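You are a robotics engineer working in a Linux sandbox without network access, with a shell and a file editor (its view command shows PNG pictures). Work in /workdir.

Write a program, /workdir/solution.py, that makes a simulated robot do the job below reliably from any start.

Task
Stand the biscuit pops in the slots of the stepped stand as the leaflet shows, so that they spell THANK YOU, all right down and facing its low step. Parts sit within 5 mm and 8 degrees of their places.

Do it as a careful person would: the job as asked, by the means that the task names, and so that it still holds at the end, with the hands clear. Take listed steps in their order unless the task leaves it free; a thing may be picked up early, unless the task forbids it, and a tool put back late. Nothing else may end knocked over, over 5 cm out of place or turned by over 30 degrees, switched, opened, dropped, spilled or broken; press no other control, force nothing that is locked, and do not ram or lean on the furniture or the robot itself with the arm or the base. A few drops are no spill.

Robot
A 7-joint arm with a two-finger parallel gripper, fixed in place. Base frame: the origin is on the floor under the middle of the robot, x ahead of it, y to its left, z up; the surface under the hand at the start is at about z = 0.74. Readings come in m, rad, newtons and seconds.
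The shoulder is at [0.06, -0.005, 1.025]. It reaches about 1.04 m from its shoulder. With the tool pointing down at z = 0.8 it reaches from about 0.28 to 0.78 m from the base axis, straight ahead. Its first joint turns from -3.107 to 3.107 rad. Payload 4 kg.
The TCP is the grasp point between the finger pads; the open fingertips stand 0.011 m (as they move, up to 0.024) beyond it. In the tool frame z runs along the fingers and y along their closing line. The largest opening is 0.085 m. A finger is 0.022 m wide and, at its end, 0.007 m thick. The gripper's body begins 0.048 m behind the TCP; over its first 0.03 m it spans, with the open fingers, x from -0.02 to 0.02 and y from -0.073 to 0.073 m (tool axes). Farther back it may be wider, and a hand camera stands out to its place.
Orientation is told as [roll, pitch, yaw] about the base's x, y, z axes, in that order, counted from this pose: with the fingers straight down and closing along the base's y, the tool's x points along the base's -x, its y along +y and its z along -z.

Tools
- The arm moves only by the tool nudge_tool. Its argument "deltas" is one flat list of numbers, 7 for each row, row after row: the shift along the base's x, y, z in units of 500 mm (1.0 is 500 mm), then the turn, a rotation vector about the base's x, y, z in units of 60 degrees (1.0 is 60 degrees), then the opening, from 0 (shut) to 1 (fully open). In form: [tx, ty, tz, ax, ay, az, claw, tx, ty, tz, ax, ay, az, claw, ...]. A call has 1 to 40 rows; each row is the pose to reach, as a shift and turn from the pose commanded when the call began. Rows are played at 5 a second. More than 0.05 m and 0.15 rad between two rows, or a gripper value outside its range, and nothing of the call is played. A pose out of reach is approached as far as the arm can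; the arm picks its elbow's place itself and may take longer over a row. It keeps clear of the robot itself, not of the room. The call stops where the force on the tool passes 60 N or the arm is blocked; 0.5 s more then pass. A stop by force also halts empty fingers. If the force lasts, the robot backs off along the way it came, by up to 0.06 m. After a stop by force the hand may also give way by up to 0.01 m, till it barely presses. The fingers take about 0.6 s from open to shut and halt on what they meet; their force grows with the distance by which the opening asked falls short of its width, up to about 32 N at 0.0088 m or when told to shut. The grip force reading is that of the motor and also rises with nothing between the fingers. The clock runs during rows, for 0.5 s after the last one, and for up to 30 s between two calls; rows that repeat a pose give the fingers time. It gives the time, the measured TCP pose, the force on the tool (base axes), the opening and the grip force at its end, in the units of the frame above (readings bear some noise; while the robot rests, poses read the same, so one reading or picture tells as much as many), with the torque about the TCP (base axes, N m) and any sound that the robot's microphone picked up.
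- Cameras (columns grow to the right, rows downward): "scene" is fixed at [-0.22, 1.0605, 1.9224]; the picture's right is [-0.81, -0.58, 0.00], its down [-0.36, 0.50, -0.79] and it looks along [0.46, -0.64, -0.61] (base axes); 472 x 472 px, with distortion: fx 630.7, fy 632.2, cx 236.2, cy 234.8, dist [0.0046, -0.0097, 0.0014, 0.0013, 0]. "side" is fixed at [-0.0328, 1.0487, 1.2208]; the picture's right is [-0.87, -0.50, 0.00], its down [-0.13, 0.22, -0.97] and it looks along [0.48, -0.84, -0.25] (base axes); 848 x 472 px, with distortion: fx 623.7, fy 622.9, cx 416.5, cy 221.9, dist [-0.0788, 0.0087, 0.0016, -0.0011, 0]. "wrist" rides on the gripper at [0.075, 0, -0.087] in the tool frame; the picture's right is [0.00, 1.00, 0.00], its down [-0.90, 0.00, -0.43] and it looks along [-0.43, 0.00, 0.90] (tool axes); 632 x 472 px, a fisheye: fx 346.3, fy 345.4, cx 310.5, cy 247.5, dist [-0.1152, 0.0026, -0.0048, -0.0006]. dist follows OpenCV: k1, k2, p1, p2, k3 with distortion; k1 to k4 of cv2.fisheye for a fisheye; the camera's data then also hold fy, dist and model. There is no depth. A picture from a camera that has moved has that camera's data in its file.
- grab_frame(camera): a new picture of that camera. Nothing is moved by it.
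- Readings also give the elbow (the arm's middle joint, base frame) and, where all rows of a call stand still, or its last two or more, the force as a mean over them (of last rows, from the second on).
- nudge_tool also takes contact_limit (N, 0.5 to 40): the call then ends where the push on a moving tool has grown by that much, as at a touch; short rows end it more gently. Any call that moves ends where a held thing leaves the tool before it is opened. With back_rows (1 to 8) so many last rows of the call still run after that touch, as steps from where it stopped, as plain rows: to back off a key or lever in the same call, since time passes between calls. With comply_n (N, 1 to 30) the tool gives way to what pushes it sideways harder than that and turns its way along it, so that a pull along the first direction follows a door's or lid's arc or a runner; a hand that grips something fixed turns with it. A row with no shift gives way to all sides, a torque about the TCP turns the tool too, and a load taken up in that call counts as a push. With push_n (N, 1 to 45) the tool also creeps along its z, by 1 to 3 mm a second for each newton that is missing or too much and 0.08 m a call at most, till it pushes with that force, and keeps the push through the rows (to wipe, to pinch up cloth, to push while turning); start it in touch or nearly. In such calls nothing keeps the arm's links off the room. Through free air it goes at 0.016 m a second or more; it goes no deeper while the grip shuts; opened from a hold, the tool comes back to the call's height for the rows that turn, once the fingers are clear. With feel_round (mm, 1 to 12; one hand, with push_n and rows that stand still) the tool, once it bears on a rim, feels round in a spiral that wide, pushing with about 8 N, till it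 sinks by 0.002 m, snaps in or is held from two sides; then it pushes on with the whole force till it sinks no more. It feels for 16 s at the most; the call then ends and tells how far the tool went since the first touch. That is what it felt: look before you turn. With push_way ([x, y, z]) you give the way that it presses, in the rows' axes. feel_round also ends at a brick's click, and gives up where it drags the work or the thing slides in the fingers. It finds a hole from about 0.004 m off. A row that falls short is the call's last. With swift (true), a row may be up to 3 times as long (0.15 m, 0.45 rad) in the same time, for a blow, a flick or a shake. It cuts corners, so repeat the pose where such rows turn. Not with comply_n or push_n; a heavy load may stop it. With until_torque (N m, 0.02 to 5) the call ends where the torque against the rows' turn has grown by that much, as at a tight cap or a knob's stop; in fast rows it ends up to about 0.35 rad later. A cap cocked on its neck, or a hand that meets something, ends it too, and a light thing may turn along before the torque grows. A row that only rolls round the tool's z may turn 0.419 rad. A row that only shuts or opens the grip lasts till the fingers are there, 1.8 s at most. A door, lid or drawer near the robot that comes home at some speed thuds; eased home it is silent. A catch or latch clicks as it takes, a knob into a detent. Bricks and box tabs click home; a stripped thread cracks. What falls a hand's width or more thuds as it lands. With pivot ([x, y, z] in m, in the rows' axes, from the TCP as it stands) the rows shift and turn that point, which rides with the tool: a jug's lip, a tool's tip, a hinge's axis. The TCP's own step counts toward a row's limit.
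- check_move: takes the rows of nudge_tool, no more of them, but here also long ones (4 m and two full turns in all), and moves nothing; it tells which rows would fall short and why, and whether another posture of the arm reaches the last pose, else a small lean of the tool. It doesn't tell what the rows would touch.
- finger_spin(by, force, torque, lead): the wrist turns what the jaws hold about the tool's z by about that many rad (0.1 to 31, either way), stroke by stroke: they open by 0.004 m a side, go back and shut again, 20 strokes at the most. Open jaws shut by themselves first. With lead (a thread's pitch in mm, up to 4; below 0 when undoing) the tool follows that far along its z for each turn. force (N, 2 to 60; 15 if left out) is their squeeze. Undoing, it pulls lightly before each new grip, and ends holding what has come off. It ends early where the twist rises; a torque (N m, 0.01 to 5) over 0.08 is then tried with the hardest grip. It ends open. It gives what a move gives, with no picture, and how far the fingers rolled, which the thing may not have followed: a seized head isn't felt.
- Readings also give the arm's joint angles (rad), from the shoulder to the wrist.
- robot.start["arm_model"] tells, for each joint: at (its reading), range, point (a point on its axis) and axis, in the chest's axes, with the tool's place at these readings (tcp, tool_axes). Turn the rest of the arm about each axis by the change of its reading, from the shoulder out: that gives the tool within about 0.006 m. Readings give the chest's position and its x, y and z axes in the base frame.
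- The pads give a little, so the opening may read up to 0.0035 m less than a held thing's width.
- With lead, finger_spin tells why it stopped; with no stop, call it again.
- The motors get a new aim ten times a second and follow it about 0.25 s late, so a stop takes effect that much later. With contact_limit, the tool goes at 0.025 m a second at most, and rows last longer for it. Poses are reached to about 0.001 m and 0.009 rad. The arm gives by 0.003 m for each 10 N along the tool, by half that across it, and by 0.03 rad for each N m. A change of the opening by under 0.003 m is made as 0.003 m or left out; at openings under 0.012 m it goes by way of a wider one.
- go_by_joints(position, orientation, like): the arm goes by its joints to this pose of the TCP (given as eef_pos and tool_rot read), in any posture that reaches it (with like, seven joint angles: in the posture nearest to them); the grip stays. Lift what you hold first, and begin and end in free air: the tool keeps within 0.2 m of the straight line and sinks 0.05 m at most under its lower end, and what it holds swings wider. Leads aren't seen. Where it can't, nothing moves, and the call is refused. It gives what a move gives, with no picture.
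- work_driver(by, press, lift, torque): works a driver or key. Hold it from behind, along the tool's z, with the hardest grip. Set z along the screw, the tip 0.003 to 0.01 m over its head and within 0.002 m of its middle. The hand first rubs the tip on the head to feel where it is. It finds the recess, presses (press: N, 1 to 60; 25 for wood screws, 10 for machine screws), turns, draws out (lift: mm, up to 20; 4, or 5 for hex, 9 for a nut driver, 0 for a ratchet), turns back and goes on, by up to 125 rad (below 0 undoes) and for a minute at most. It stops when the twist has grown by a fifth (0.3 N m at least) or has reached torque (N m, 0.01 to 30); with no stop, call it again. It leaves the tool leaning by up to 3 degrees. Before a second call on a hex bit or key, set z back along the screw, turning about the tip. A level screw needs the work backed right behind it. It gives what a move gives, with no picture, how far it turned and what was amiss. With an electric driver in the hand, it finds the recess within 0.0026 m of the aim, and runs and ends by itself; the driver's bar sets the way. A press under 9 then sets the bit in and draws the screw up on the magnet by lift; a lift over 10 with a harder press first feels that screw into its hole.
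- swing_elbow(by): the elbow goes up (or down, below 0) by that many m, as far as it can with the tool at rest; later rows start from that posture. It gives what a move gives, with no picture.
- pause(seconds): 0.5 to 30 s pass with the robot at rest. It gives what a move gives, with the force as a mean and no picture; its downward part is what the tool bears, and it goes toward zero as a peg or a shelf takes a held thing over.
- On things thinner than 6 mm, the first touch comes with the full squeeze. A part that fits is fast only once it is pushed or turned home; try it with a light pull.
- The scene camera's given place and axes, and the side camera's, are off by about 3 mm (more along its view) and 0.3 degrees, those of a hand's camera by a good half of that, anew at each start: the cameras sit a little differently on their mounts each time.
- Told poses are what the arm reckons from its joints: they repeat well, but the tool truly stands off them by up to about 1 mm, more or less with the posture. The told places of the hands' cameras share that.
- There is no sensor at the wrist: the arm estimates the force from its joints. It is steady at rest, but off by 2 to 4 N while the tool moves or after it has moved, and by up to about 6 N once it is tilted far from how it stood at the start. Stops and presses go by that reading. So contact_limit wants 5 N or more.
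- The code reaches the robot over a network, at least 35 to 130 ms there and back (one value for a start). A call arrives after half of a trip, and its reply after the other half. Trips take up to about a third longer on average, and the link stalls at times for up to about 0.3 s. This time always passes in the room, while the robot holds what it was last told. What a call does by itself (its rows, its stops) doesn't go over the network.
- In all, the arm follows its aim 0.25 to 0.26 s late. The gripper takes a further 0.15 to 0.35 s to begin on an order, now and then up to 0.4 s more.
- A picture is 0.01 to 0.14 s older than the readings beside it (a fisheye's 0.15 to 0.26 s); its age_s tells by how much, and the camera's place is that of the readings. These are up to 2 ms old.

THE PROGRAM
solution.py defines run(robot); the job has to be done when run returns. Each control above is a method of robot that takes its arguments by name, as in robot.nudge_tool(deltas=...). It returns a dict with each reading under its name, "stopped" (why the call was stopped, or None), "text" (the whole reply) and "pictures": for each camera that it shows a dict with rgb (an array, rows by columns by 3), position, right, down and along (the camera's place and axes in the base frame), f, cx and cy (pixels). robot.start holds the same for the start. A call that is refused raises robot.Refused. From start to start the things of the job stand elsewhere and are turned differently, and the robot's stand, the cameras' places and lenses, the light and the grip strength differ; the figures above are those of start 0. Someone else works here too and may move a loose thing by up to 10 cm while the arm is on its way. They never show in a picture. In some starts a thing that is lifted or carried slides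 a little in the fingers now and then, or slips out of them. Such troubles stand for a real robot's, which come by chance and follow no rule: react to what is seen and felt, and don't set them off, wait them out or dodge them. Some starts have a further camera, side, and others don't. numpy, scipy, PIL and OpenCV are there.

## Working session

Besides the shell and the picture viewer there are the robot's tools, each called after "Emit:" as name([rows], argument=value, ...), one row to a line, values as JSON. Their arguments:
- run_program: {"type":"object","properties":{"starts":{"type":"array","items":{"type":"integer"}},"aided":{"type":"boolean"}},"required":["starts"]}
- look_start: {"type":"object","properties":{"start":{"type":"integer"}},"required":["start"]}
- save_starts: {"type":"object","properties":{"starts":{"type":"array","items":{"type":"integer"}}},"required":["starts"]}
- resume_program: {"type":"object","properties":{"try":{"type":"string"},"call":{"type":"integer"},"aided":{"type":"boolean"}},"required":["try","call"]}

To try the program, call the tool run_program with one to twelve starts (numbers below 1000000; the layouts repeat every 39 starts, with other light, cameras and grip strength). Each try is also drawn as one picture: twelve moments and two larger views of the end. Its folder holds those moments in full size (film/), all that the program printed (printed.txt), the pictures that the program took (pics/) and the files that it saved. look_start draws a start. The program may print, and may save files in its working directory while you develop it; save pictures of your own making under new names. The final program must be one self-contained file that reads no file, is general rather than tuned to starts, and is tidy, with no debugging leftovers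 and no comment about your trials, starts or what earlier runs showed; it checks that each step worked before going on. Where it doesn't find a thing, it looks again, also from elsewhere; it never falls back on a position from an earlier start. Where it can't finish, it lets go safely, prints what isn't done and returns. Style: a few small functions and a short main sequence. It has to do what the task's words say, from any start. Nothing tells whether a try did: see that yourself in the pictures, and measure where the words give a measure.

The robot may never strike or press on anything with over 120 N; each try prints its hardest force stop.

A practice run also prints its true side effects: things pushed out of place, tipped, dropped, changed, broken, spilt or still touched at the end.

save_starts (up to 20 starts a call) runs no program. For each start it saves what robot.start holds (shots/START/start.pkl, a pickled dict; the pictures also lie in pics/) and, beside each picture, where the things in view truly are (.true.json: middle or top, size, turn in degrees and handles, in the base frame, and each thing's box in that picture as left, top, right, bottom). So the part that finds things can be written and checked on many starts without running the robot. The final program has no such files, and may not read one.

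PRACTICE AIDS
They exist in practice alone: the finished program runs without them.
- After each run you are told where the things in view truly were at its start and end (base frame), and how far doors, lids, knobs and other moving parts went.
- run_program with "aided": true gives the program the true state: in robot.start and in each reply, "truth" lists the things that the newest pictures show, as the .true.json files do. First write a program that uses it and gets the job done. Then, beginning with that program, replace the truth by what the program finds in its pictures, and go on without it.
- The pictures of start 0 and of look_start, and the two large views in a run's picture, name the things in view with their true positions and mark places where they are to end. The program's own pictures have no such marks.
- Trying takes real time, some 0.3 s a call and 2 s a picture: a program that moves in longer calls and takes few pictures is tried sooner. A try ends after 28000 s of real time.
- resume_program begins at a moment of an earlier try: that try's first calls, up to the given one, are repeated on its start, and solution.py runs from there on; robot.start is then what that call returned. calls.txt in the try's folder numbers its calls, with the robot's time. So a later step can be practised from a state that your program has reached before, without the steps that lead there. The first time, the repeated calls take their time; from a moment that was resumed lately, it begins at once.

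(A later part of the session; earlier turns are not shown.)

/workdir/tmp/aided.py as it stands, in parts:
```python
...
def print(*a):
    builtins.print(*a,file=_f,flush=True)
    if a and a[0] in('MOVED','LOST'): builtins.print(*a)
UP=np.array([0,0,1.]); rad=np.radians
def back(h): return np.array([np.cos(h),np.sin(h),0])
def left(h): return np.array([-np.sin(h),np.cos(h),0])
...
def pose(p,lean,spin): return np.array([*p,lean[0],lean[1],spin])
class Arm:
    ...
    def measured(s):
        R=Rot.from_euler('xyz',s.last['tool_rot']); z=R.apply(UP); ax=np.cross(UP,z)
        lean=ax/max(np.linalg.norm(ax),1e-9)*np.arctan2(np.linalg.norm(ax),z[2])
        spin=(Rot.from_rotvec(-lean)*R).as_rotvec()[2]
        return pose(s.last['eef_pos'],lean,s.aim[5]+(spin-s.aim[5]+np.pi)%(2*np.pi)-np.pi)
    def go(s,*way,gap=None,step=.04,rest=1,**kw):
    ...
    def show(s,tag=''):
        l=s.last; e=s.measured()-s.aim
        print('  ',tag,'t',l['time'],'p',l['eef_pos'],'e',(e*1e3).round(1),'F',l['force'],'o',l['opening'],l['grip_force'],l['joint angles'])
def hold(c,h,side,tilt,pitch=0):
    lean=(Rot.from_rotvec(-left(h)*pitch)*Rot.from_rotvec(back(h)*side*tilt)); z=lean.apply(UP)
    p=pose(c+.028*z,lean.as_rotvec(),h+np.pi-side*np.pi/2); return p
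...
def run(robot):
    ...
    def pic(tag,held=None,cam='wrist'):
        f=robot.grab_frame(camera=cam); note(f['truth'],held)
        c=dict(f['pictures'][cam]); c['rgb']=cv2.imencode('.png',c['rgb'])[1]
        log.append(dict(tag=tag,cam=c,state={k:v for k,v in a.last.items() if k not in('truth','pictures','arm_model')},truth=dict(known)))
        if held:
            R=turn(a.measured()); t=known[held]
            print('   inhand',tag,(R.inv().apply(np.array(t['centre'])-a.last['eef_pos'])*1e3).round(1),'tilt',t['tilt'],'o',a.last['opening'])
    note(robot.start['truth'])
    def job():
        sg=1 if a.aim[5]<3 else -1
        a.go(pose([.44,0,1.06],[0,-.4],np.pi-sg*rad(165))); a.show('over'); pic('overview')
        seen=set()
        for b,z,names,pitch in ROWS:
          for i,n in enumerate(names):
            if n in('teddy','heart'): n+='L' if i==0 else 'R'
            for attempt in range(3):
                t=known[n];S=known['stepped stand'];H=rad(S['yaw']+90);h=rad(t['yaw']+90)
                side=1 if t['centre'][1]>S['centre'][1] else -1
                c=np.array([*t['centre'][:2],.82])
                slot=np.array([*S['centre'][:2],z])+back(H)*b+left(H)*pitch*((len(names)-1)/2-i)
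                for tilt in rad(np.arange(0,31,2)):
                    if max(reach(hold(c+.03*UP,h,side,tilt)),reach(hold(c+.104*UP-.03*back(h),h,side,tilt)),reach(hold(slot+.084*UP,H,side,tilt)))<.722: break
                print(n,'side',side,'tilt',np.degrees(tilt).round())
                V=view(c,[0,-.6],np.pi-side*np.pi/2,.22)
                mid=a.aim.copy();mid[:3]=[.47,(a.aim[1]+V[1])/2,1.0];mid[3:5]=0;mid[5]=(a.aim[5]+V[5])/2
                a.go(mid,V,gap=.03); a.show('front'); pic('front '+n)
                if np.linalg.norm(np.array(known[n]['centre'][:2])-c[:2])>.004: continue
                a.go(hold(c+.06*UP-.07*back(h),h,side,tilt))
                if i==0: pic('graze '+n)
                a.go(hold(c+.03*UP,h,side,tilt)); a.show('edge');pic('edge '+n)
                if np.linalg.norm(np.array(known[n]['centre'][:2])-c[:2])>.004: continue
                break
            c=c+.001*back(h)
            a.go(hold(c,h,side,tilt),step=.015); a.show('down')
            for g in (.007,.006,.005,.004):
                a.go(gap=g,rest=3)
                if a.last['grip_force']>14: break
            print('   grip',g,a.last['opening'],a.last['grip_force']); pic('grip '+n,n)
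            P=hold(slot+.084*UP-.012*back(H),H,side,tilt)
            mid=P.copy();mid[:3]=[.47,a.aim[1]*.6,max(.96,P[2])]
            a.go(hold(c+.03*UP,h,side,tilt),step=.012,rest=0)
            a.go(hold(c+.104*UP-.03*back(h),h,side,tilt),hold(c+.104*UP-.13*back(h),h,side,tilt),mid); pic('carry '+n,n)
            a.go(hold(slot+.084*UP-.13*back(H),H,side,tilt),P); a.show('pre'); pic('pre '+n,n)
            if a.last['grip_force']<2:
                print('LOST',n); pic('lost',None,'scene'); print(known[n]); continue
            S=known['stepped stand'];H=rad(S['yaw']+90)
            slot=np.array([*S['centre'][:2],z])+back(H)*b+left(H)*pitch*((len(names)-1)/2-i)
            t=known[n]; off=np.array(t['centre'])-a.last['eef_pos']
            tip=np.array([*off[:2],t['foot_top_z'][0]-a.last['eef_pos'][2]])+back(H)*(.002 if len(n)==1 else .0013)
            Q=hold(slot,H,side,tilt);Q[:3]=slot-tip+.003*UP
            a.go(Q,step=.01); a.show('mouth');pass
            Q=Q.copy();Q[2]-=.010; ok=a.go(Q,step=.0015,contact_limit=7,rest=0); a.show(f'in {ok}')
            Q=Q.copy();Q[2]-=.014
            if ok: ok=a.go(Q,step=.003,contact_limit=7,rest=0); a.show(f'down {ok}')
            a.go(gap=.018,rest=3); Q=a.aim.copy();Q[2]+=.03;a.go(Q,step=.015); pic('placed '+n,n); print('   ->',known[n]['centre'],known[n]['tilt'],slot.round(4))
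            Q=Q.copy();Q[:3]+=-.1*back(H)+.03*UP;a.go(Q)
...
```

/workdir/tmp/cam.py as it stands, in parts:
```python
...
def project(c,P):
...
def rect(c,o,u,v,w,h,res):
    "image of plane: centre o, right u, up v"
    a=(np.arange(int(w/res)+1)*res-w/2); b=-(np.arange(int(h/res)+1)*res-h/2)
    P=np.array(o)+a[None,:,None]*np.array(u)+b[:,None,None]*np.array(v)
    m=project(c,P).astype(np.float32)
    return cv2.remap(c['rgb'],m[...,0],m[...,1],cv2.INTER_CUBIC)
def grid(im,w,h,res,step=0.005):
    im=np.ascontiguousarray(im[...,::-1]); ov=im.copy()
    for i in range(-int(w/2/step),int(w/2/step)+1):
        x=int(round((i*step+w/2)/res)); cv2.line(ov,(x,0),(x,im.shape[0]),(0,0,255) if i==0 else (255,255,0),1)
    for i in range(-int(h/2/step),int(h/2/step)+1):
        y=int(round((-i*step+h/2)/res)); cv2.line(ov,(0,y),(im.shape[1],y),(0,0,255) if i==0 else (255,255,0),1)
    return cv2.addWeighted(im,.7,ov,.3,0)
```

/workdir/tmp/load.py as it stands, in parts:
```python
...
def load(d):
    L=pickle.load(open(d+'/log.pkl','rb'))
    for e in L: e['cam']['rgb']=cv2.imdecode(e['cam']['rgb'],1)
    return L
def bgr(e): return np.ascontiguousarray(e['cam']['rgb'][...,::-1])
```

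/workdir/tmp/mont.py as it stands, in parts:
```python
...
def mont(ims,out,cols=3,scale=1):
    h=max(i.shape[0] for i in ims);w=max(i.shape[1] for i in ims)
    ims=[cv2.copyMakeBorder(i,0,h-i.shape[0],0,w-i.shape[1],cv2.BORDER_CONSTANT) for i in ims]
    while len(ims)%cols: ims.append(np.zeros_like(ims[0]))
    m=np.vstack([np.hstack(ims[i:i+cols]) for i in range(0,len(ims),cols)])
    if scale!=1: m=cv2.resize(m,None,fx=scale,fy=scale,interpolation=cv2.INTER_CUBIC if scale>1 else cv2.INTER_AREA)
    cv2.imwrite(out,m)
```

```bash
cd /workdir; cat tmp/cam.py tmp/mont.py tmp/load.py tmp/slips.py; ls runs/008_start16; cat runs/008_start16/calls.txt | head -40
```

```text
import numpy as np, cv2, pickle
def axes(c): return np.array([c['right'],c['down'],c['along']])
def project(c,P):
    q=(np.asarray(P,float)-c['position'])@axes(c).T
    k=c['dist']
    if c['model']=='fisheye':
        r=np.hypot(q[...,0],q[...,1])+1e-12; th=np.arctan2(r,q[...,2]); t2=th*th
        s=th*(1+t2*(k[0]+t2*(k[1]+t2*(k[2]+t2*k[3]))))/r
        x,y=q[...,0]*s,q[...,1]*s
    else:
        x,y=q[...,0]/q[...,2],q[...,1]/q[...,2]; r2=x*x+y*y
        s=1+r2*(k[0]+r2*(k[1]+r2*k[4]))
        x,y=x*s+2*k[2]*x*y+k[3]*(r2+2*x*x), y*s+k[2]*(r2+2*y*y)+2*k[3]*x*y
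    return np.stack([c['cx']+c['f']*x,c['cy']+c['fy']*y],-1)
def rays(c,px):
    px=np.asarray(px,float); x=(px[...,0]-c['cx'])/c['f']; y=(px[...,1]-c['cy'])/c['fy']
    k=c['dist']; rd=np.hypot(x,y)+1e-12
    ths=np.linspace(0,1.45,600); t2=ths**2
    th=np.interp(rd,ths*(1+t2*(k[0]+t2*(k[1]+t2*(k[2]+t2*k[3])))),ths)
    return np.stack([x/rd*np.sin(th),y/rd*np.sin(th),np.cos(th)],-1)@axes(c)
def rect(c,o,u,v,w,h,res):
    "image of plane: centre o, right u, up v"
    a=(np.arange(int(w/res)+1)*res-w/2); b=-(np.arange(int(h/res)+1)*res-h/2)
    P=np.array(o)+a[None,:,None]*np.array(u)+b[:,None,None]*np.array(v)
    m=project(c,P).astype(np.float32)
    return cv2.remap(c['rgb'],m[...,0],m[...,1],cv2.INTER_CUBIC)
def grid(im,w,h,res,step=0.005):
    im=np.ascontiguousarray(im[...,::-1]); ov=im.copy()
    for i in range(-int(w/2/step),int(w/2/step)+1):
        x=int(round((i*step+w/2)/res)); cv2.line(ov,(x,0),(x,im.shape[0]),(0,0,255) if i==0 else (255,255,0),1)
    for i in range(-int(h/2/step),int(h/2/step)+1):
        y=int(round((-i*step+h/2)/res)); cv2.line(ov,(0,y),(im.shape[1],y),(0,0,255) if i==0 else (255,255,0),1)
    return cv2.addWeighted(im,.7,ov,.3,0)
import sys,pickle,cv2,numpy as np
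def mont(ims,out,cols=3,scale=1):
    h=max(i.shape[0] for i in ims);w=max(i.shape[1] for i in ims)
    ims=[cv2.copyMakeBorder(i,0,h-i.shape[0],0,w-i.shape[1],cv2.BORDER_CONSTANT) for i in ims]
    while len(ims)%cols: ims.append(np.zeros_like(ims[0]))
    m=np.vstack([np.hstack(ims[i:i+cols]) for i in range(0,len(ims),cols)])
    if scale!=1: m=cv2.resize(m,None,fx=scale,fy=scale,interpolation=cv2.INTER_CUBIC if scale>1 else cv2.INTER_AREA)
    cv2.imwrite(out,m)
import pickle,cv2,glob,numpy as np
def load(d):
    L=pickle.load(open(d+'/log.pkl','rb'))
    for e in L: e['cam']['rgb']=cv2.imdecode(e['cam']['rgb'],1)
    return L
def bgr(e): return np.ascontiguousarray(e['cam']['rgb'][...,::-1])
import sys,re,glob,numpy as np
for f in sorted(glob.glob(sys.argv[1]+'/out.txt')):
    print(f); ref={}; G=[]
    for l in open(f):
        m=re.match(r'\s+inhand (\w+) (\w+) \[(.*)\] tilt (\d+) o (.*)',l)
        if m:
            v=np.array(m[3].split(),float)
            if m[1]=='grip': ref[m[2]]=v
            elif m[1]!='placed' and (np.linalg.norm(v-ref[m[2]])>2 or int(m[4])>2): print('   ',l.strip(),'from',ref[m[2]])
        if l.startswith('   grip'): G.append(l.split()[1][-1]+':'+l.split()[3])
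        if 'False' in l or 'STOP' in l or 'out of reach' in l: print('   ',l.strip()[:150])
    print('   ',*G)
calls.txt
film
film.png
log.pkl
out.txt
pics
printed.txt
solution.py
1 2.4 s nudge_tool
2 2.5 s grab_frame
3 7.2 s nudge_tool
4 11.0 s nudge_tool
5 11.1 s grab_frame
6 12.9 s nudge_tool
7 13.0 s grab_frame
8 14.4 s nudge_tool
9 14.5 s grab_frame
10 15.9 s nudge_tool
11 17.5 s nudge_tool
12 18.9 s nudge_tool
13 20.1 s nudge_tool
14 21.3 s nudge_tool
15 21.3 s grab_frame
16 22.6 s nudge_tool
17 25.1 s nudge_tool
18 25.2 s grab_frame
19 27.6 s nudge_tool
20 27.7 s grab_frame
21 29.0 s nudge_tool
22 31.1 s nudge_tool
23 32.7 s nudge_tool
24 34.3 s nudge_tool
25 35.7 s nudge_tool
26 35.8 s grab_frame
27 37.2 s nudge_tool
28 41.8 s nudge_tool
29 43.7 s nudge_tool
30 43.8 s grab_frame
31 45.6 s nudge_tool
32 46.9 s nudge_tool
33 47.0 s grab_frame
34 48.4 s nudge_tool
35 50.2 s nudge_tool
36 51.8 s nudge_tool
37 53.0 s nudge_tool
38 54.2 s nudge_tool
39 54.2 s grab_frame
40 55.5 s nudge_tool
```

```bash
cd /workdir; cat > tmp/t3.py <<'E'
import sys; sys.path.insert(0,'tmp')
from load import *; from mont import mont
ims=[]
for s in (2,5,6,16,17,33):
    L=load(f'runs/008_start{s}')
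    e=[e for e in L if e['tag']=='overview'][0]
    ims.append(bgr(e)[::-1,::-1][150:].copy())
mont(ims,'tmp/a.png',2,1.2)
E
python tmp/t3.py; cat shots/0/pics/*wrist*.true.json | head -c 2500
```

```text
{"time_s": 0.0, "things": [{"name": "stepped stand", "centre": [0.623, -0.017, 0.795], "size": [0.28, 0.15, 0.11], "yaw": -84.0, "tilt": 0, "foot_top_z": [0.74, 0.85], "box": [262, 212, 472, 360]}, {"name": "teddy biscuit pop", "centre": [0.644, 0.316, 0.794], "size": [0.044, 0.009, 0.096], "yaw": -99.0, "tilt": 2, "foot_top_z": [0.746, 0.842], "box": [531, 278, 561, 308]}, {"name": "flower biscuit pop", "centre": [0.652, -0.367, 0.793], "size": [0.044, 0.009, 0.094], "yaw": -90.0, "tilt": 2, "foot_top_z": [0.746, 0.84], "box": [121, 287, 151, 317]}, {"name": "teddy biscuit pop", "centre": [0.576, -0.28, 0.794], "size": [0.044, 0.009, 0.096], "yaw": -90.0, "tilt": 2, "foot_top_z": [0.746, 0.842], "box": [156, 248, 190, 274]}, {"name": "letter t biscuit pop", "centre": [0.563, 0.3, 0.794], "size": [0.044, 0.011, 0.096], "yaw": -99.0, "tilt": 2, "foot_top_z": [0.746, 0.842], "box": [538, 241, 566, 263]}, {"name": "letter h biscuit pop", "centre": [0.624, 0.202, 0.794], "size": [0.044, 0.011, 0.096], "yaw": -99.0, "tilt": 2, "foot_top_z": [0.746, 0.842], "box": [488, 273, 518, 303]}, {"name": "letter a biscuit pop", "centre": [0.651, -0.251, 0.794], "size": [0.044, 0.011, 0.096], "yaw": -90.0, "tilt": 2, "foot_top_z": [0.746, 0.842], "box": [197, 291, 216, 322]}, {"name": "letter n biscuit pop", "centre": [0.575, -0.338, 0.794], "size": [0.044, 0.011, 0.096], "yaw": -90.0, "tilt": 2, "foot_top_z": [0.746, 0.842], "box": [123, 248, 154, 273]}, {"name": "letter k biscuit pop", "centre": [0.652, 0.374, 0.794], "size": [0.044, 0.011, 0.096], "yaw": -99.0, "tilt": 2, "foot_top_z":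 [0.746, 0.842], "box": [548, 281, 575, 309]}, {"name": "heart biscuit pop", "centre": [0.573, 0.357, 0.793], "size": [0.045, 0.009, 0.094], "yaw": -99.0, "tilt": 2, "foot_top_z": [0.746, 0.841], "box": [556, 246, 583, 268]}, {"name": "letter y biscuit pop", "centre": [0.575, -0.222, 0.794], "size": [0.044, 0.011, 0.096], "yaw": -90.0, "tilt": 2, "foot_top_z": [0.746, 0.842], "box": [196, 248, 228, 274]}, {"name": "letter o biscuit pop", "centre": [0.634, 0.259, 0.794], "size": [0.044, 0.011, 0.096], "yaw": -99.0, "tilt": 2, "foot_top_z": [0.746, 0.842], "box": [512, 276, 540, 306]}, {"name": "letter u biscuit pop", "centre": [0.554, 0.243, 0.794], "size": [0.044, 0.011, 0.096], "yaw": -99.0, "tilt": 2, "foot_top_z": [0.746, 0.842], "box": [517, 236, 546, 259]}, {"name": "heart biscuit pop", "centre": [0.652, -0.309, 0.793], "size": [0.045, 0.009, 0.094], "yaw": -90.0, "tilt": 2, "foot_to
```

View /workdir/tmp/a.png

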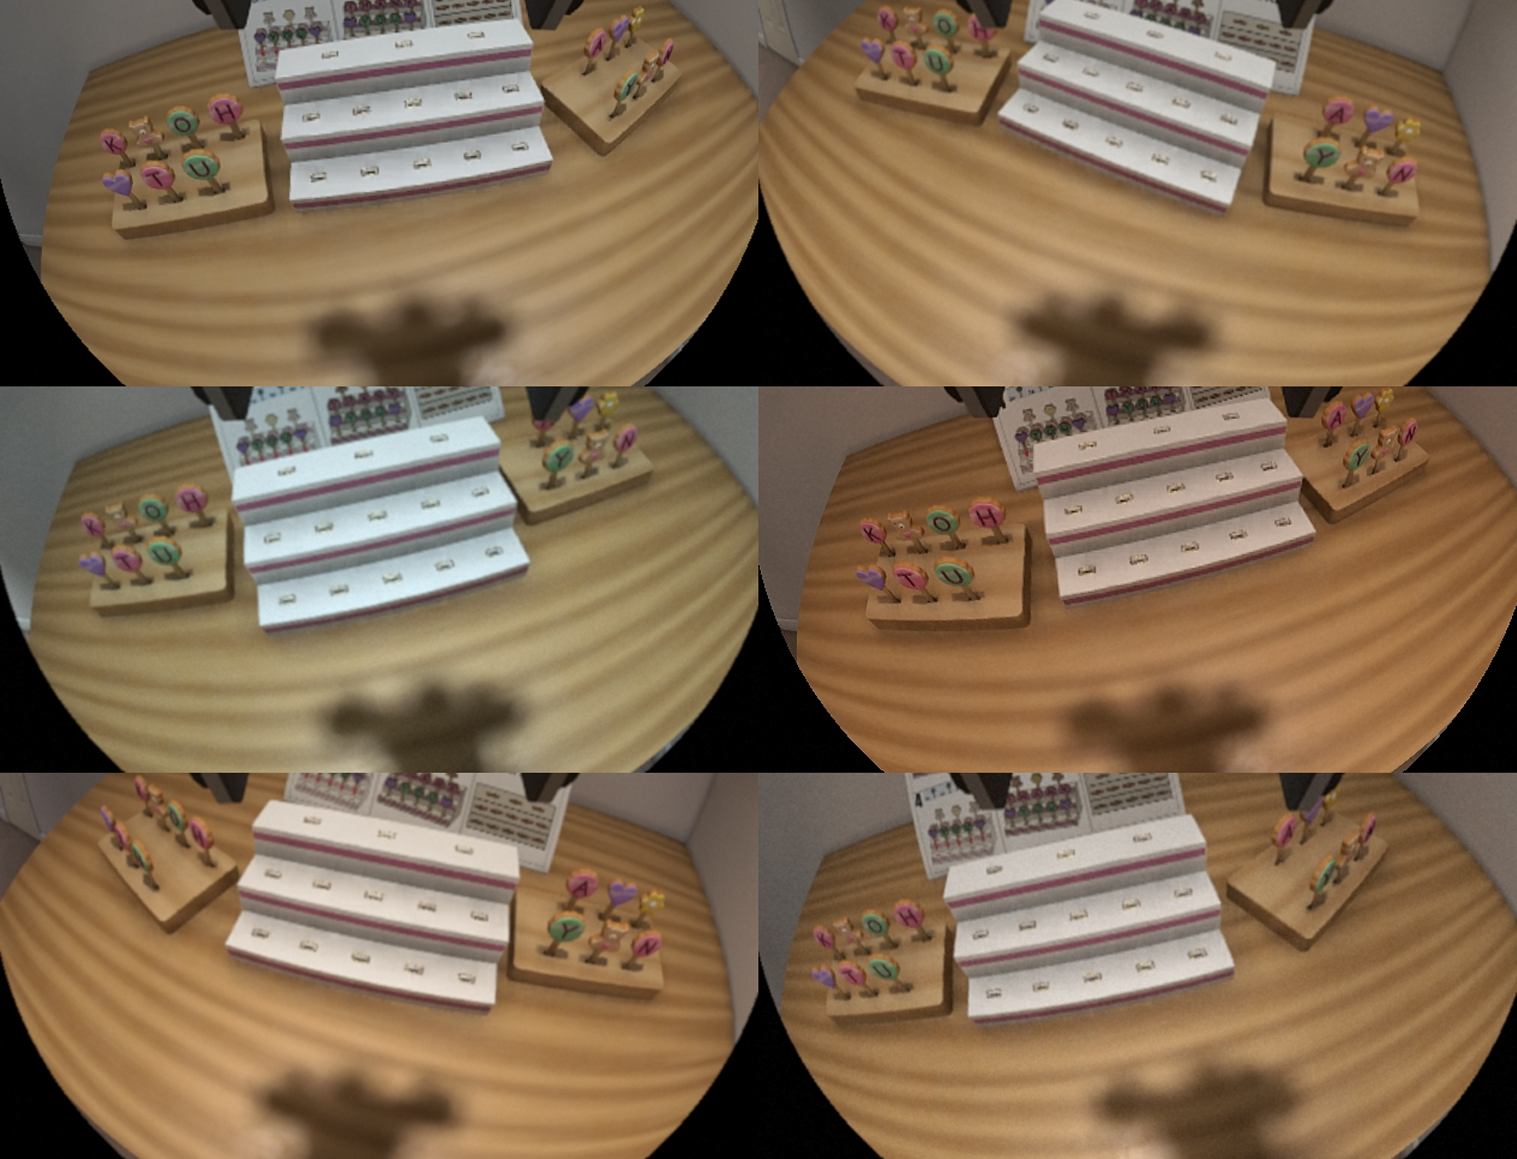

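```bash
cd /workdir; cat > tmp/t4.py <<'E'
import sys; sys.path.insert(0,'tmp')
from load import *; from mont import mont; from cam import *
import glob
for f in sorted(glob.glob('runs/00[45]_start0/f*.pkl')):
    d=pickle.load(open(f,'rb'))
    c=d['pictures']['wrist'] if 'pictures' in d else None
    print(f, list(d.keys())[:4], np.round(c['position'],3), np.round(c['along'],2))
E
python tmp/t4.py
```

```text
runs/004_start0/f0.pkl ['stopped', 'text', 'taken', 'truth'] [ 5.480e-01 -1.000e-03  1.029e+00] [ 0.87  0.   -0.49]
runs/004_start0/f1.pkl ['stopped', 'text', 'taken', 'truth'] [0.586 0.08  1.04 ] [ 0.91  0.   -0.42]
runs/004_start0/f10.pkl ['stopped', 'text', 'taken', 'truth'] [ 0.466 -0.28   0.918] [ 0.82  0.   -0.57]
runs/004_start0/f11.pkl ['stopped', 'text', 'taken', 'truth'] [ 0.412 -0.28   0.919] [ 0.82  0.   -0.57]
runs/004_start0/f12.pkl ['stopped', 'text', 'taken', 'truth'] [ 0.576 -0.355  1.008] [-0.    0.43 -0.9 ]
runs/004_start0/f13.pkl ['stopped', 'text', 'taken', 'truth'] [ 0.574 -0.355  0.957] [-0.    0.43 -0.9 ]
runs/004_start0/f14.pkl ['stopped', 'text', 'taken', 'truth'] [ 0.499 -0.28   1.038] [ 0.43 -0.   -0.9 ]
runs/004_start0/f15.pkl ['stopped', 'text', 'taken', 'truth'] [0.488 0.29  1.037] [ 0.43 -0.06 -0.9 ]
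runs/004_start0/f16.pkl ['stopped', 'text', 'taken', 'truth'] [0.456 0.318 0.918] [ 0.81 -0.14 -0.57]
runs/004_start0/f17.pkl ['stopped', 'text', 'taken', 'truth'] [0.481 0.312 0.961] [ 0.49 -0.07 -0.87]
runs/004_start0/f2.pkl ['stopped', 'text', 'taken', 'truth'] [ 0.586 -0.081  1.039] [ 0.91  0.   -0.41]
runs/004_start0/f3.pkl ['stopped', 'text', 'taken', 'truth'] [ 0.588 -0.079  0.958] [ 0.87 -0.   -0.49]
runs/004_start0/f4.pkl ['stopped', 'text', 'taken', 'truth'] [0.588 0.081 0.959] [ 0.87 -0.   -0.49]
runs/004_start0/f5.pkl ['stopped', 'text', 'taken', 'truth'] [ 0.586 -0.025  1.017] [ 0.42  0.04 -0.9 ]
runs/004_start0/f6.pkl ['stopped', 'text', 'taken', 'truth'] [ 0.565 -0.025  0.973] [ 0.43  0.04 -0.9 ]
runs/004_start0/f7.pkl ['stopped', 'text', 'taken', 'truth'] [ 0.599 -0.022  1.027] [ 0.1   0.01 -1.  ]
runs/004_start0/f8.pkl ['stopped', 'text', 'taken', 'truth'] [ 0.525 -0.279  1.018] [ 0.42 -0.01 -0.91]
runs/004_start0/f9.pkl ['stopped', 'text', 'taken', 'truth'] [ 0.5   -0.28   0.967] [ 0.43 -0.   -0.9 ]Traceback (most recent call last):
  File "/workdir/tmp/t4.py", line 6, in <module>
    c=d['pictures']['wrist'] if 'pictures' in d else None
      ~~~~~~~~~~~~~^^^^^^^^^
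KeyError: 'wrist'
```

```bash
cd /workdir; cat > tmp/t4.py <<'E'
import sys; sys.path.insert(0,'tmp')
from load import *; from mont import mont; from cam import *
import glob
def short(n): return n.replace(' biscuit pop','').replace('letter ','')
ims=[]
# mean rectified faces over the logged front views
acc={}
for d in sorted(glob.glob('runs/008_start*')):
    if d.endswith(('t3','t4')): continue
    L=load(d)
    for e in L:
        if not e['tag'].startswith('front'): continue
        n=e['tag'].split()[1]; t=e['truth'][n]; h=np.radians(t['yaw']+90)
        b=np.array([np.cos(h),np.sin(h),0]); l=np.array([-np.sin(h),np.cos(h),0])
        o=np.array([*t['centre'][:2],.82])-b*(t['size'][1]/2)
        im=rect(e['cam'],o,-l,[0,0,1],.06,.06,.00025).astype(np.float32)
        acc.setdefault(n.rstrip('LR'),[]).append(im)
for n,v in acc.items():
    ref=v[0]; out=[]
    for it in range(2):
        out=[]
        for im in v:
            r=cv2.matchTemplate(im,ref[40:-40,40:-40].copy(),cv2.TM_CCOEFF_NORMED); y,x=np.unravel_index(r.argmax(),r.shape)
            out.append((x-40,y-40))
        out=np.array(out,float); out-=np.median(out,0)
        ref=np.mean([cv2.warpAffine(im,np.array([[1,0,-o[0]],[0,1,-o[1]]]),im.shape[:2],borderMode=cv2.BORDER_REPLICATE) for im,o in zip(v,out)],0).astype(np.float32)
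    print(n,len(v),(out.std(0)*.25).round(2))
    im=cv2.resize(np.clip(ref*1.5,0,255).astype(np.uint8),None,fx=1.5,fy=1.5)
    ims.append(grid(im,.06,.06,.00025/1.5))
mont(ims,'tmp/a.png',4)
E
python tmp/t4.py
```

```text
teddy 16 [1.61 2.62]
flower 8 [1.79 1.38]
t 8 [1.95 1.92]
h 8 [1.74 1.72]
a 8 [1.76 2.11]
n 8 [1.97 2.37]
k 8 [1.76 1.7 ]
heart 16 [1.84 2.31]
y 8 [1.93 1.62]
o 8 [1.86 1.8 ]
u 8 [1.78 1.89]
```

View /workdir/tmp/a.png

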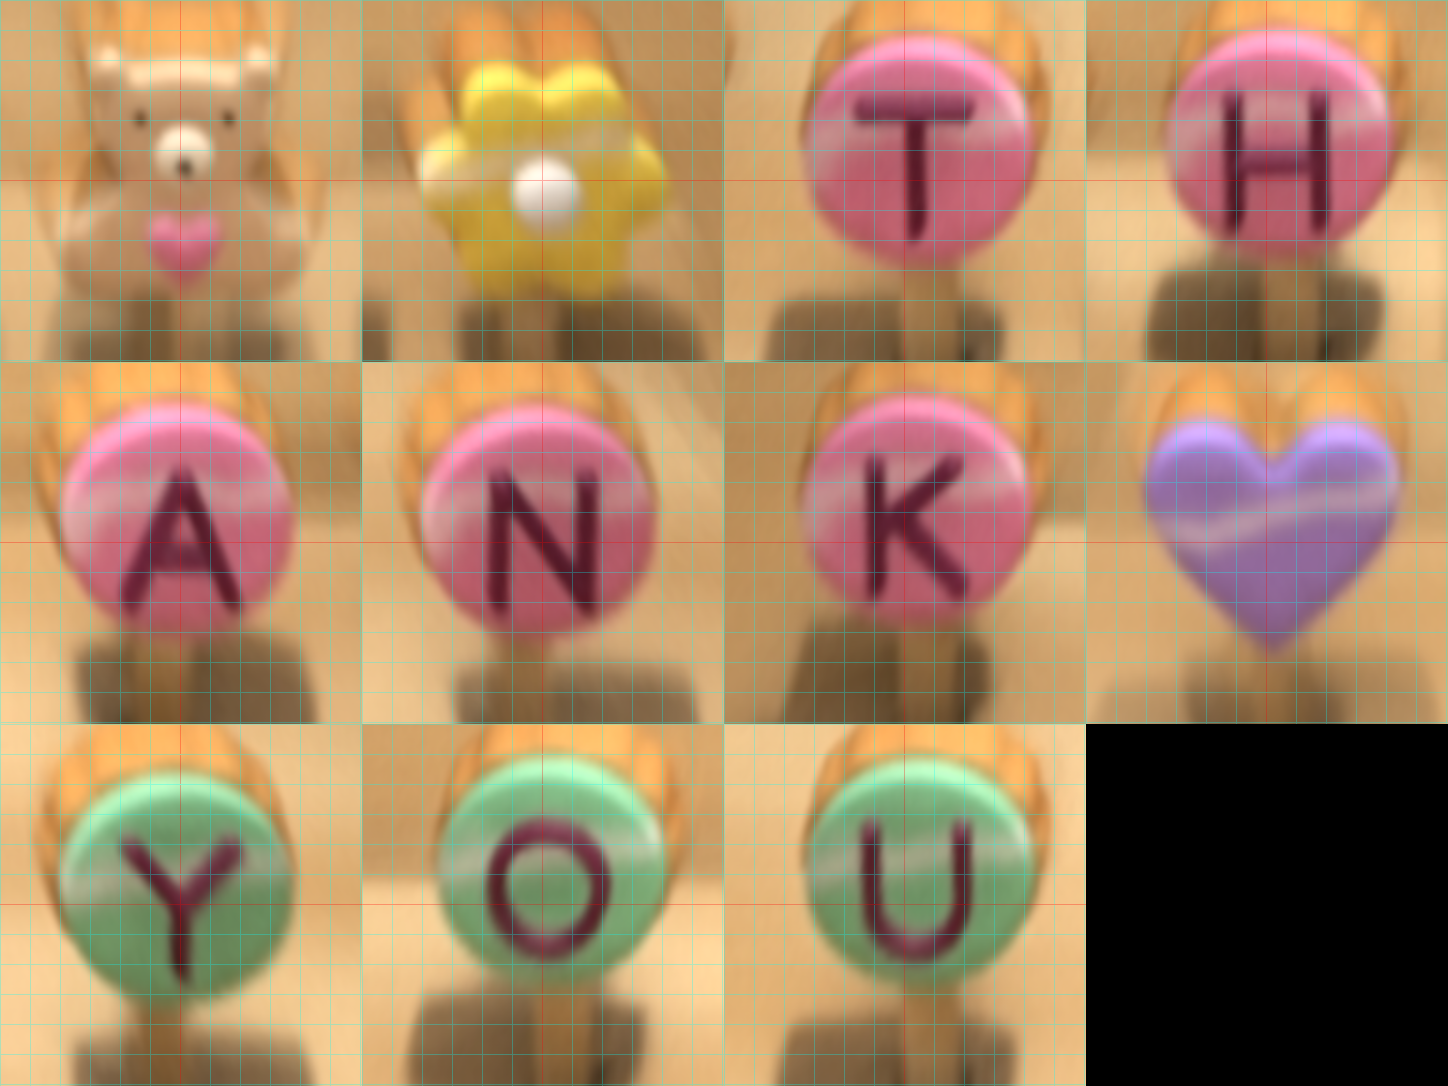

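```bash
cd /workdir; cat > tmp/t5.py <<'E'
import sys; sys.path.insert(0,'tmp')
from load import *; from mont import mont; from cam import *
from scipy.spatial.transform import Rotation as Rot
ims=[]
for s,names in ((2,('teddyL','a','y')),(6,('flower','h','heartR')),(16,('teddyR','k','y')),(33,('t','n','o'))):
    L=load(f'runs/008_start{s}')
    for n in names:
        e=[e for e in L if e['tag']=='pre '+n][0]
        R=Rot.from_euler('xyz',e['state']['tool_rot']); tip=np.array(e['state']['eef_pos'])+R.apply([0,0,-.102])
        u,v=project(e['cam'],tip).round().astype(int)
        im=bgr(e)[v-60:v+60,u-60:u+60]
        im=cv2.resize(im,None,fx=3,fy=3,interpolation=cv2.INTER_CUBIC); cv2.drawMarker(im,(181,181),(255,0,0),cv2.MARKER_CROSS,8)
        ims.append(im)
print(u,v)
mont(ims,'tmp/a.png',4)
E
python tmp/t5.py
```

```text
310 223
```

View /workdir/tmp/a.png

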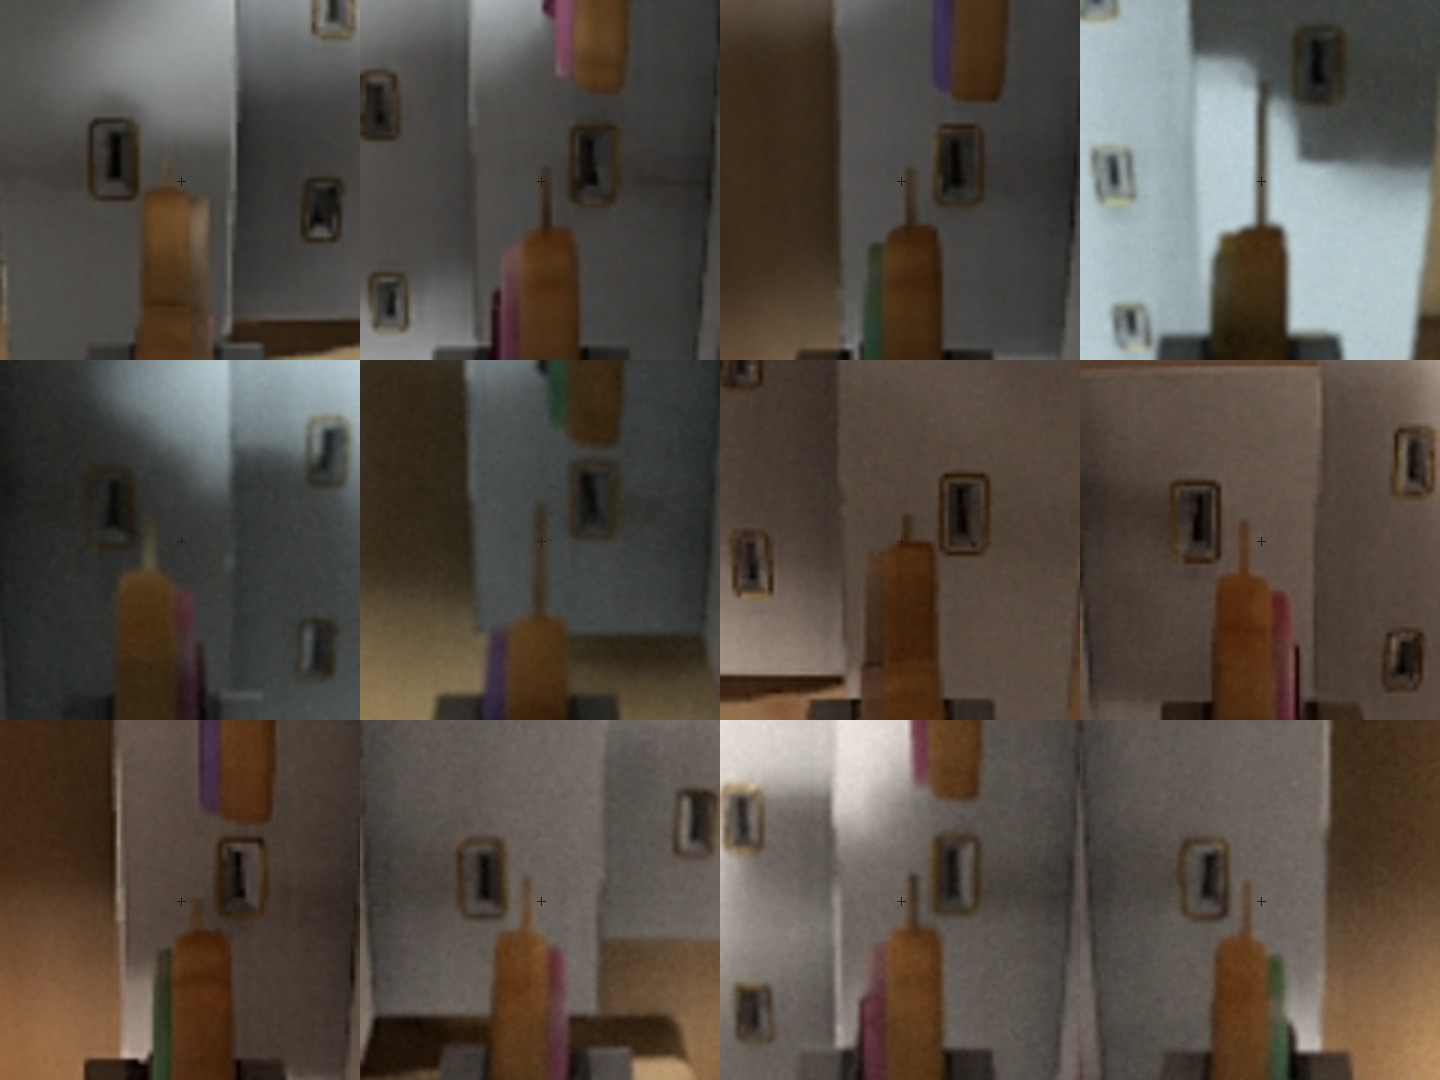

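```bash
cd /workdir; python - <<'E'
import pickle,numpy as np
for s in range(40):
    d=pickle.load(open(f'shots/{s}/start.pkl','rb'))
    print(s,d['eef_pos'],np.round(d['tool_rot'],2),np.round(d['joint angles'],2),np.round(d['chest position'],3))
print([ (j['range']) for j in d['arm_model']['joints']] if 'joints' in d['arm_model'] else d['arm_model'])
E
```

```text
0 [0.4493, -0.0946, 1.1049] [0. 0. 0.] [-0.    0.21  0.3   1.44 -0.06  1.5  -2.83] [ 0.    -0.     1.025]
1 [0.4203, 0.1039, 1.1086] [ 0. -0.  0.] [-0.51  0.28 -1.04  1.48  0.24  1.52  2.61] [-0.     0.     1.025]
2 [0.4086, 0.1193, 1.0587] [ 0. -0.  0.] [-0.45  0.27 -0.99  1.63  0.23  1.36  2.57] [ 0.    -0.     1.025]
3 [0.4609, 0.0134, 1.0282] [0. 0. 0.] [ 2.24 -0.76  1.48  1.66  0.75  1.57  2.34] [0.    0.    1.025]
4 [0.4292, -0.0687, 1.064] [0. 0. 0.] [-2.41 -0.7  -1.37  1.59 -0.69  1.68 -2.14] [ 0.    -0.     1.025]
5 [0.4562, -0.2956, 1.0246] [-0. -0.  0.] [-0.42  0.47  0.37  1.34 -0.16  1.36 -2.36] [ 0.    -0.     1.025]
6 [0.3418, 0.3087, 1.0802] [ 0.  0. -0.] [ 0.77  0.26 -0.07  1.45  0.02  1.44  2.3 ] [0.    0.    1.025]
7 [0.4362, 0.1446, 1.0664] [0. 0. 0.] [-0.38  0.41 -1.09  1.51  0.36  1.44  2.41] [-0.    -0.     1.025]
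8 [0.4326, -0.1418, 1.0644] [0. 0. 0.] [ 0.2   0.25  0.74  1.57 -0.17  1.39 -2.59] [-0.     0.     1.025]
9 [0.3061, 0.3209, 1.0625] [0. 0. 0.] [ 0.87  0.23 -0.05  1.54  0.01  1.37  2.22] [ 0.    -0.     1.025]
10 [0.513, 0.1797, 1.0905] [ 0. -0.  0.] [ 0.    0.5  -0.68  1.16  0.31  1.58  2.53] [-0.     0.     1.025]
11 [0.4716, -0.2697, 1.0207] [0. 0. 0.] [-0.28  0.48  0.5   1.36 -0.23  1.36 -2.37] [ 0.    -0.     1.025]
12 [0.4972, -0.1002, 1.0498] [0. 0. 0.] [ 0.14  0.36  0.53  1.44 -0.18  1.39 -2.74] [-0.    -0.     1.025]
13 [0.4187, 0.1886, 1.0313] [0. 0. 0.] [-0.01  0.32 -0.66  1.6   0.2   1.3   2.46] [ 0.    -0.     1.025]
14 [0.4919, 0.1465, 1.0419] [-0.  0.  0.] [-0.2   0.49 -0.85  1.4   0.36  1.41  2.5 ] [0.    0.    1.025]
15 [0.403, 0.2401, 1.0904] [0. 0. 0.] [ 0.3   0.29 -0.43  1.41  0.12  1.48  2.42] [-0.     0.     1.025]
16 [0.4573, 0.2938, 1.059] [0. 0. 0.] [ 0.56  0.45 -0.12  1.24  0.05  1.46  2.47] [ 0.    -0.     1.025]
17 [0.4736, -0.266, 1.0692] [-0.  0.  0.] [-0.26  0.46  0.54  1.24 -0.23  1.5  -2.38] [0.    0.    1.025]
18 [0.5372, -0.0804, 1.0364] [0. 0. 0.] [ 0.28  0.49  0.74  1.35 -0.32  1.42 -2.69] [0.    0.    1.025]
19 [0.3293, -0.3212, 1.0895] [0. 0. 0.] [-0.88  0.26 -0.01  1.42  0.    1.47 -2.26] [0.    0.    1.025]
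20 [0.4877, 0.2399, 1.0596] [ 0. -0.  0.] [ 0.26  0.47 -0.41  1.24  0.18  1.46  2.48] [-0.     0.     1.025]
21 [0.3929, -0.2391, 1.1246] [ 0. -0.  0.] [-0.28  0.23  0.46  1.36 -0.1   1.57 -2.41] [-0.    -0.     1.025]
22 [0.4369, 0.1436, 1.0641] [0. 0. 0.] [-0.38  0.41 -1.09  1.52  0.37  1.44  2.42] [-0.    -0.     1.025]
23 [0.3962, -0.2334, 1.1064] [0. 0. 0.] [-0.28  0.23  0.44  1.41 -0.1   1.52 -2.43] [ 0.    -0.     1.025]
24 [0.3523, -0.2665, 1.0966] [0. 0. 0.] [-0.63  0.2   0.14  1.48 -0.03  1.47 -2.37] [ 0.    -0.     1.025]
25 [0.336, 0.3194, 1.1001] [0. 0. 0.] [ 0.87  0.26  0.02  1.38 -0.    1.5   2.29] [-0.     0.     1.025]
26 [0.4959, -0.0199, 1.0209] [ 0.  0. -0.] [-0.8   0.69 -1.36  1.51  0.67  1.48  2.57] [-0.     0.     1.025]
27 [0.4861, -0.2429, 1.0277] [0. 0. 0.] [-0.14  0.49  0.62  1.35 -0.28  1.39 -2.38] [-0.     0.     1.025]
28 [0.3584, -0.2883, 1.0372] [ 0. -0.  0.] [-0.68  0.27  0.12  1.58 -0.04  1.3  -2.33] [-0.    -0.     1.024]
29 [0.4284, -0.1711, 1.0841] [0. 0. 0.] [ 0.07  0.25  0.66  1.49 -0.15  1.45 -2.54] [-0.     0.     1.025]
30 [0.4275, -0.1319, 1.0886] [0. 0. 0.] [ 0.16  0.2   0.64  1.53 -0.12  1.45 -2.66] [ 0.    -0.     1.025]
31 [0.4137, -0.2007, 1.0741] [0. 0. 0.] [-0.03  0.25  0.64  1.52 -0.15  1.42 -2.46] [ 0.    -0.     1.025]
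32 [0.4218, 0.1826, 1.1015] [0. 0. 0.] [ 0.08  0.26 -0.52  1.41  0.13  1.5   2.55] [0.    0.    1.025]
33 [0.5142, 0.02, 1.0197] [ 0. -0.  0.] [-0.58  0.57 -1.04  1.46  0.49  1.39  2.66] [0.    0.    1.025]
34 [0.3739, -0.2677, 1.1245] [0. 0. 0.] [-0.39  0.24  0.44  1.35 -0.1   1.58 -2.33] [ 0.    -0.     1.025]
35 [0.4459, -0.1123, 1.0885] [ 0. -0.  0.] [-0.04  0.21  0.31  1.49 -0.07  1.45 -2.78] [-0.    -0.     1.025]
36 [0.3949, 0.2842, 1.1084] [ 0.  0. -0.] [ 0.6   0.31 -0.14  1.29  0.04  1.54  2.4 ] [0.    0.    1.025]
37 [0.322, 0.3286, 1.0516] [0. 0. 0.] [ 0.89  0.27 -0.    1.52  0.    1.35  2.25] [-0.    -0.     1.025]
38 [0.3923, -0.2402, 1.1245] [0. 0. 0.] [-0.28  0.23  0.46  1.36 -0.1   1.57 -2.4 ] [ 0.    -0.     1.025]
39 [0.4074, 0.2131, 1.1191] [0. 0. 0.] [ 0.26  0.25 -0.39  1.36  0.09  1.56  2.5 ] [-0.     0.     1.025]
{'at': [0.25709, 0.24888, -0.39113, 1.35682, 0.09338, 1.55526, 2.50245], 'range': [[-3.05433, 3.05433], [-2.19911, 2.19911], [-3.05433, 3.05433], [0.03491, 2.53073], [-3.05433, 3.05433], [-2.04204, 2.04204], [-3.05433, 3.05433]], 'point': [[0.06, 0.0, -0.1284], [0.0614, -0.0052, 0.0], [0.1131, 0.0018, 0.2039], [0.1595, 0.0201, 0.4084], [0.323, 0.1495, 0.4055], [0.4079, 0.2127, 0.4037], [0.4076, 0.2129, 0.2363]], 'axis': [[0.0, 0.0, 1.0], [-0.2542, 0.9672, 0.0], [-0.2383, -0.0626, -0.9692], [-0.5924, 0.8002, 0.0939], [-0.8027, -0.5962, 0.0167], [-0.5963, 0.8028, 0.0007], [0.0014, 0.0001, 1.0]], 'slides': [False, False, False, False, False, False, False], 'tcp': [0.4074, 0.2129, 0.0942], 'tool_axes': [[-1.0, 0.0002, 0.0014], [0.0002, 1.0, -0.0001], [-0.0014, -0.0001, -1.0]]}
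```

```bash
cd /workdir; python - <<'E'
src=open('tmp/aided.py').read()
head=src[:src.index('    def job():')]
job='''    def job():
        try:
            a.last=robot.go_by_joints(position=[.42,0,1.08],orientation=[0,0,np.pi/2],like=[0,.25,0,1.5,0,1.4,-1.57])
            builtins.print('joints',a.last['time'],a.last['joint angles'],a.last['eef_pos'],a.last['stopped'])
        except robot.Refused as e:
            builtins.print('refused',e); return
        a.aim=pose([0,0,0],[0,0],np.pi/2); a.aim=a.measured()
        pic('home')
        a.go(pose([.42,0,1.08],[0,-.3],np.pi/2),gap=.03); a.show('over'); pic('overview')
        S=known['stepped stand'];H=rad(S['yaw']+90);C=np.array([*S['centre'][:2],.81])
        def front(c,h,side,ahead,above): return pose(c-ahead*back(h)+above*UP,[0,0],h+np.pi-side*np.pi/2)
        for side in (1,-1):
            a.go(front(C,H,side,.12,.14)); a.show('cal'); pic(f'cal {side}')
            a.go(front(C+side*.28*left(H),H,side,.18,.16)); a.show('survey'); pic(f'survey {side}')
            for n,t in list(known.items()):
                if t['size'][0]>.05 or (t['centre'][1]-C[1])*side<0: continue
                h=rad(t['yaw']+90); c=np.array([*t['centre'][:2],.82])
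                a.go(front(c,h,side,.11,.06)); pic('look '+n)
            a.go(front(C,H,side,.2,.2))
        rng=np.random.default_rng(int(abs(C[1])*1e4))
        for n,z in zip(['y','teddyR','n','flower'],[.01,.05,.11,.03]):
            t=known[n];h=rad(t['yaw']+90);side=-1;c=np.array([*t['centre'][:2],.82]);tilt=rad(14)
            a.go(hold(c+.104*UP-.13*back(h),h,side,tilt),hold(c+.03*UP,h,side,tilt),gap=.03)
            a.go(hold(c,h,side,tilt),step=.015)
            for g in (.007,.006,.005,.004):
                a.go(gap=g,rest=3)
                if a.last['grip_force']>14: break
            a.go(hold(c+.03*UP,h,side,tilt),step=.012,rest=0)
            D=np.array([.42,rng.uniform(-.3,.3),.74+.074+z])
            a.go(hold(c+.104*UP-.03*back(h),h,side,tilt),hold(c+.104*UP-.13*back(h),h,side,tilt),hold(D+.1*UP,0,side,tilt),hold(D,0,side,tilt))
            pic('carry '+n,n)
            a.go(gap=.03,rest=5)
            a.go(pose([.42,D[1],1.0],[0,0],np.pi*1.5)); pic('dropped '+n,n); pic('dropscene '+n,n,'scene')
            t=known[n]; builtins.print('drop',n,z,D.round(3),t['centre'],t['yaw'],t['tilt'],t['foot_top_z'],{k:v for k,v in t.items() if k not in('name','centre','yaw','tilt','foot_top_z','box','size')})
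            if t['centre'][2]>.7 and .3<np.hypot(*t['centre'][:2])<.7:
                a.go(pose([*t['centre'][:2],.87],[0,0],np.pi*1.5)); pic('lying '+n,n)
                a.go(pose([*t['centre'][:2],.96],[0,0],np.pi*1.5))
    try: job()
    finally: pickle.dump(log,open('log.pkl','wb'))
'''
open('solution.py','w').write((head+job).replace("if a and a[0] in('MOVED','LOST'): builtins.print(*a)","pass"))
E
```

```text
(no output)
```

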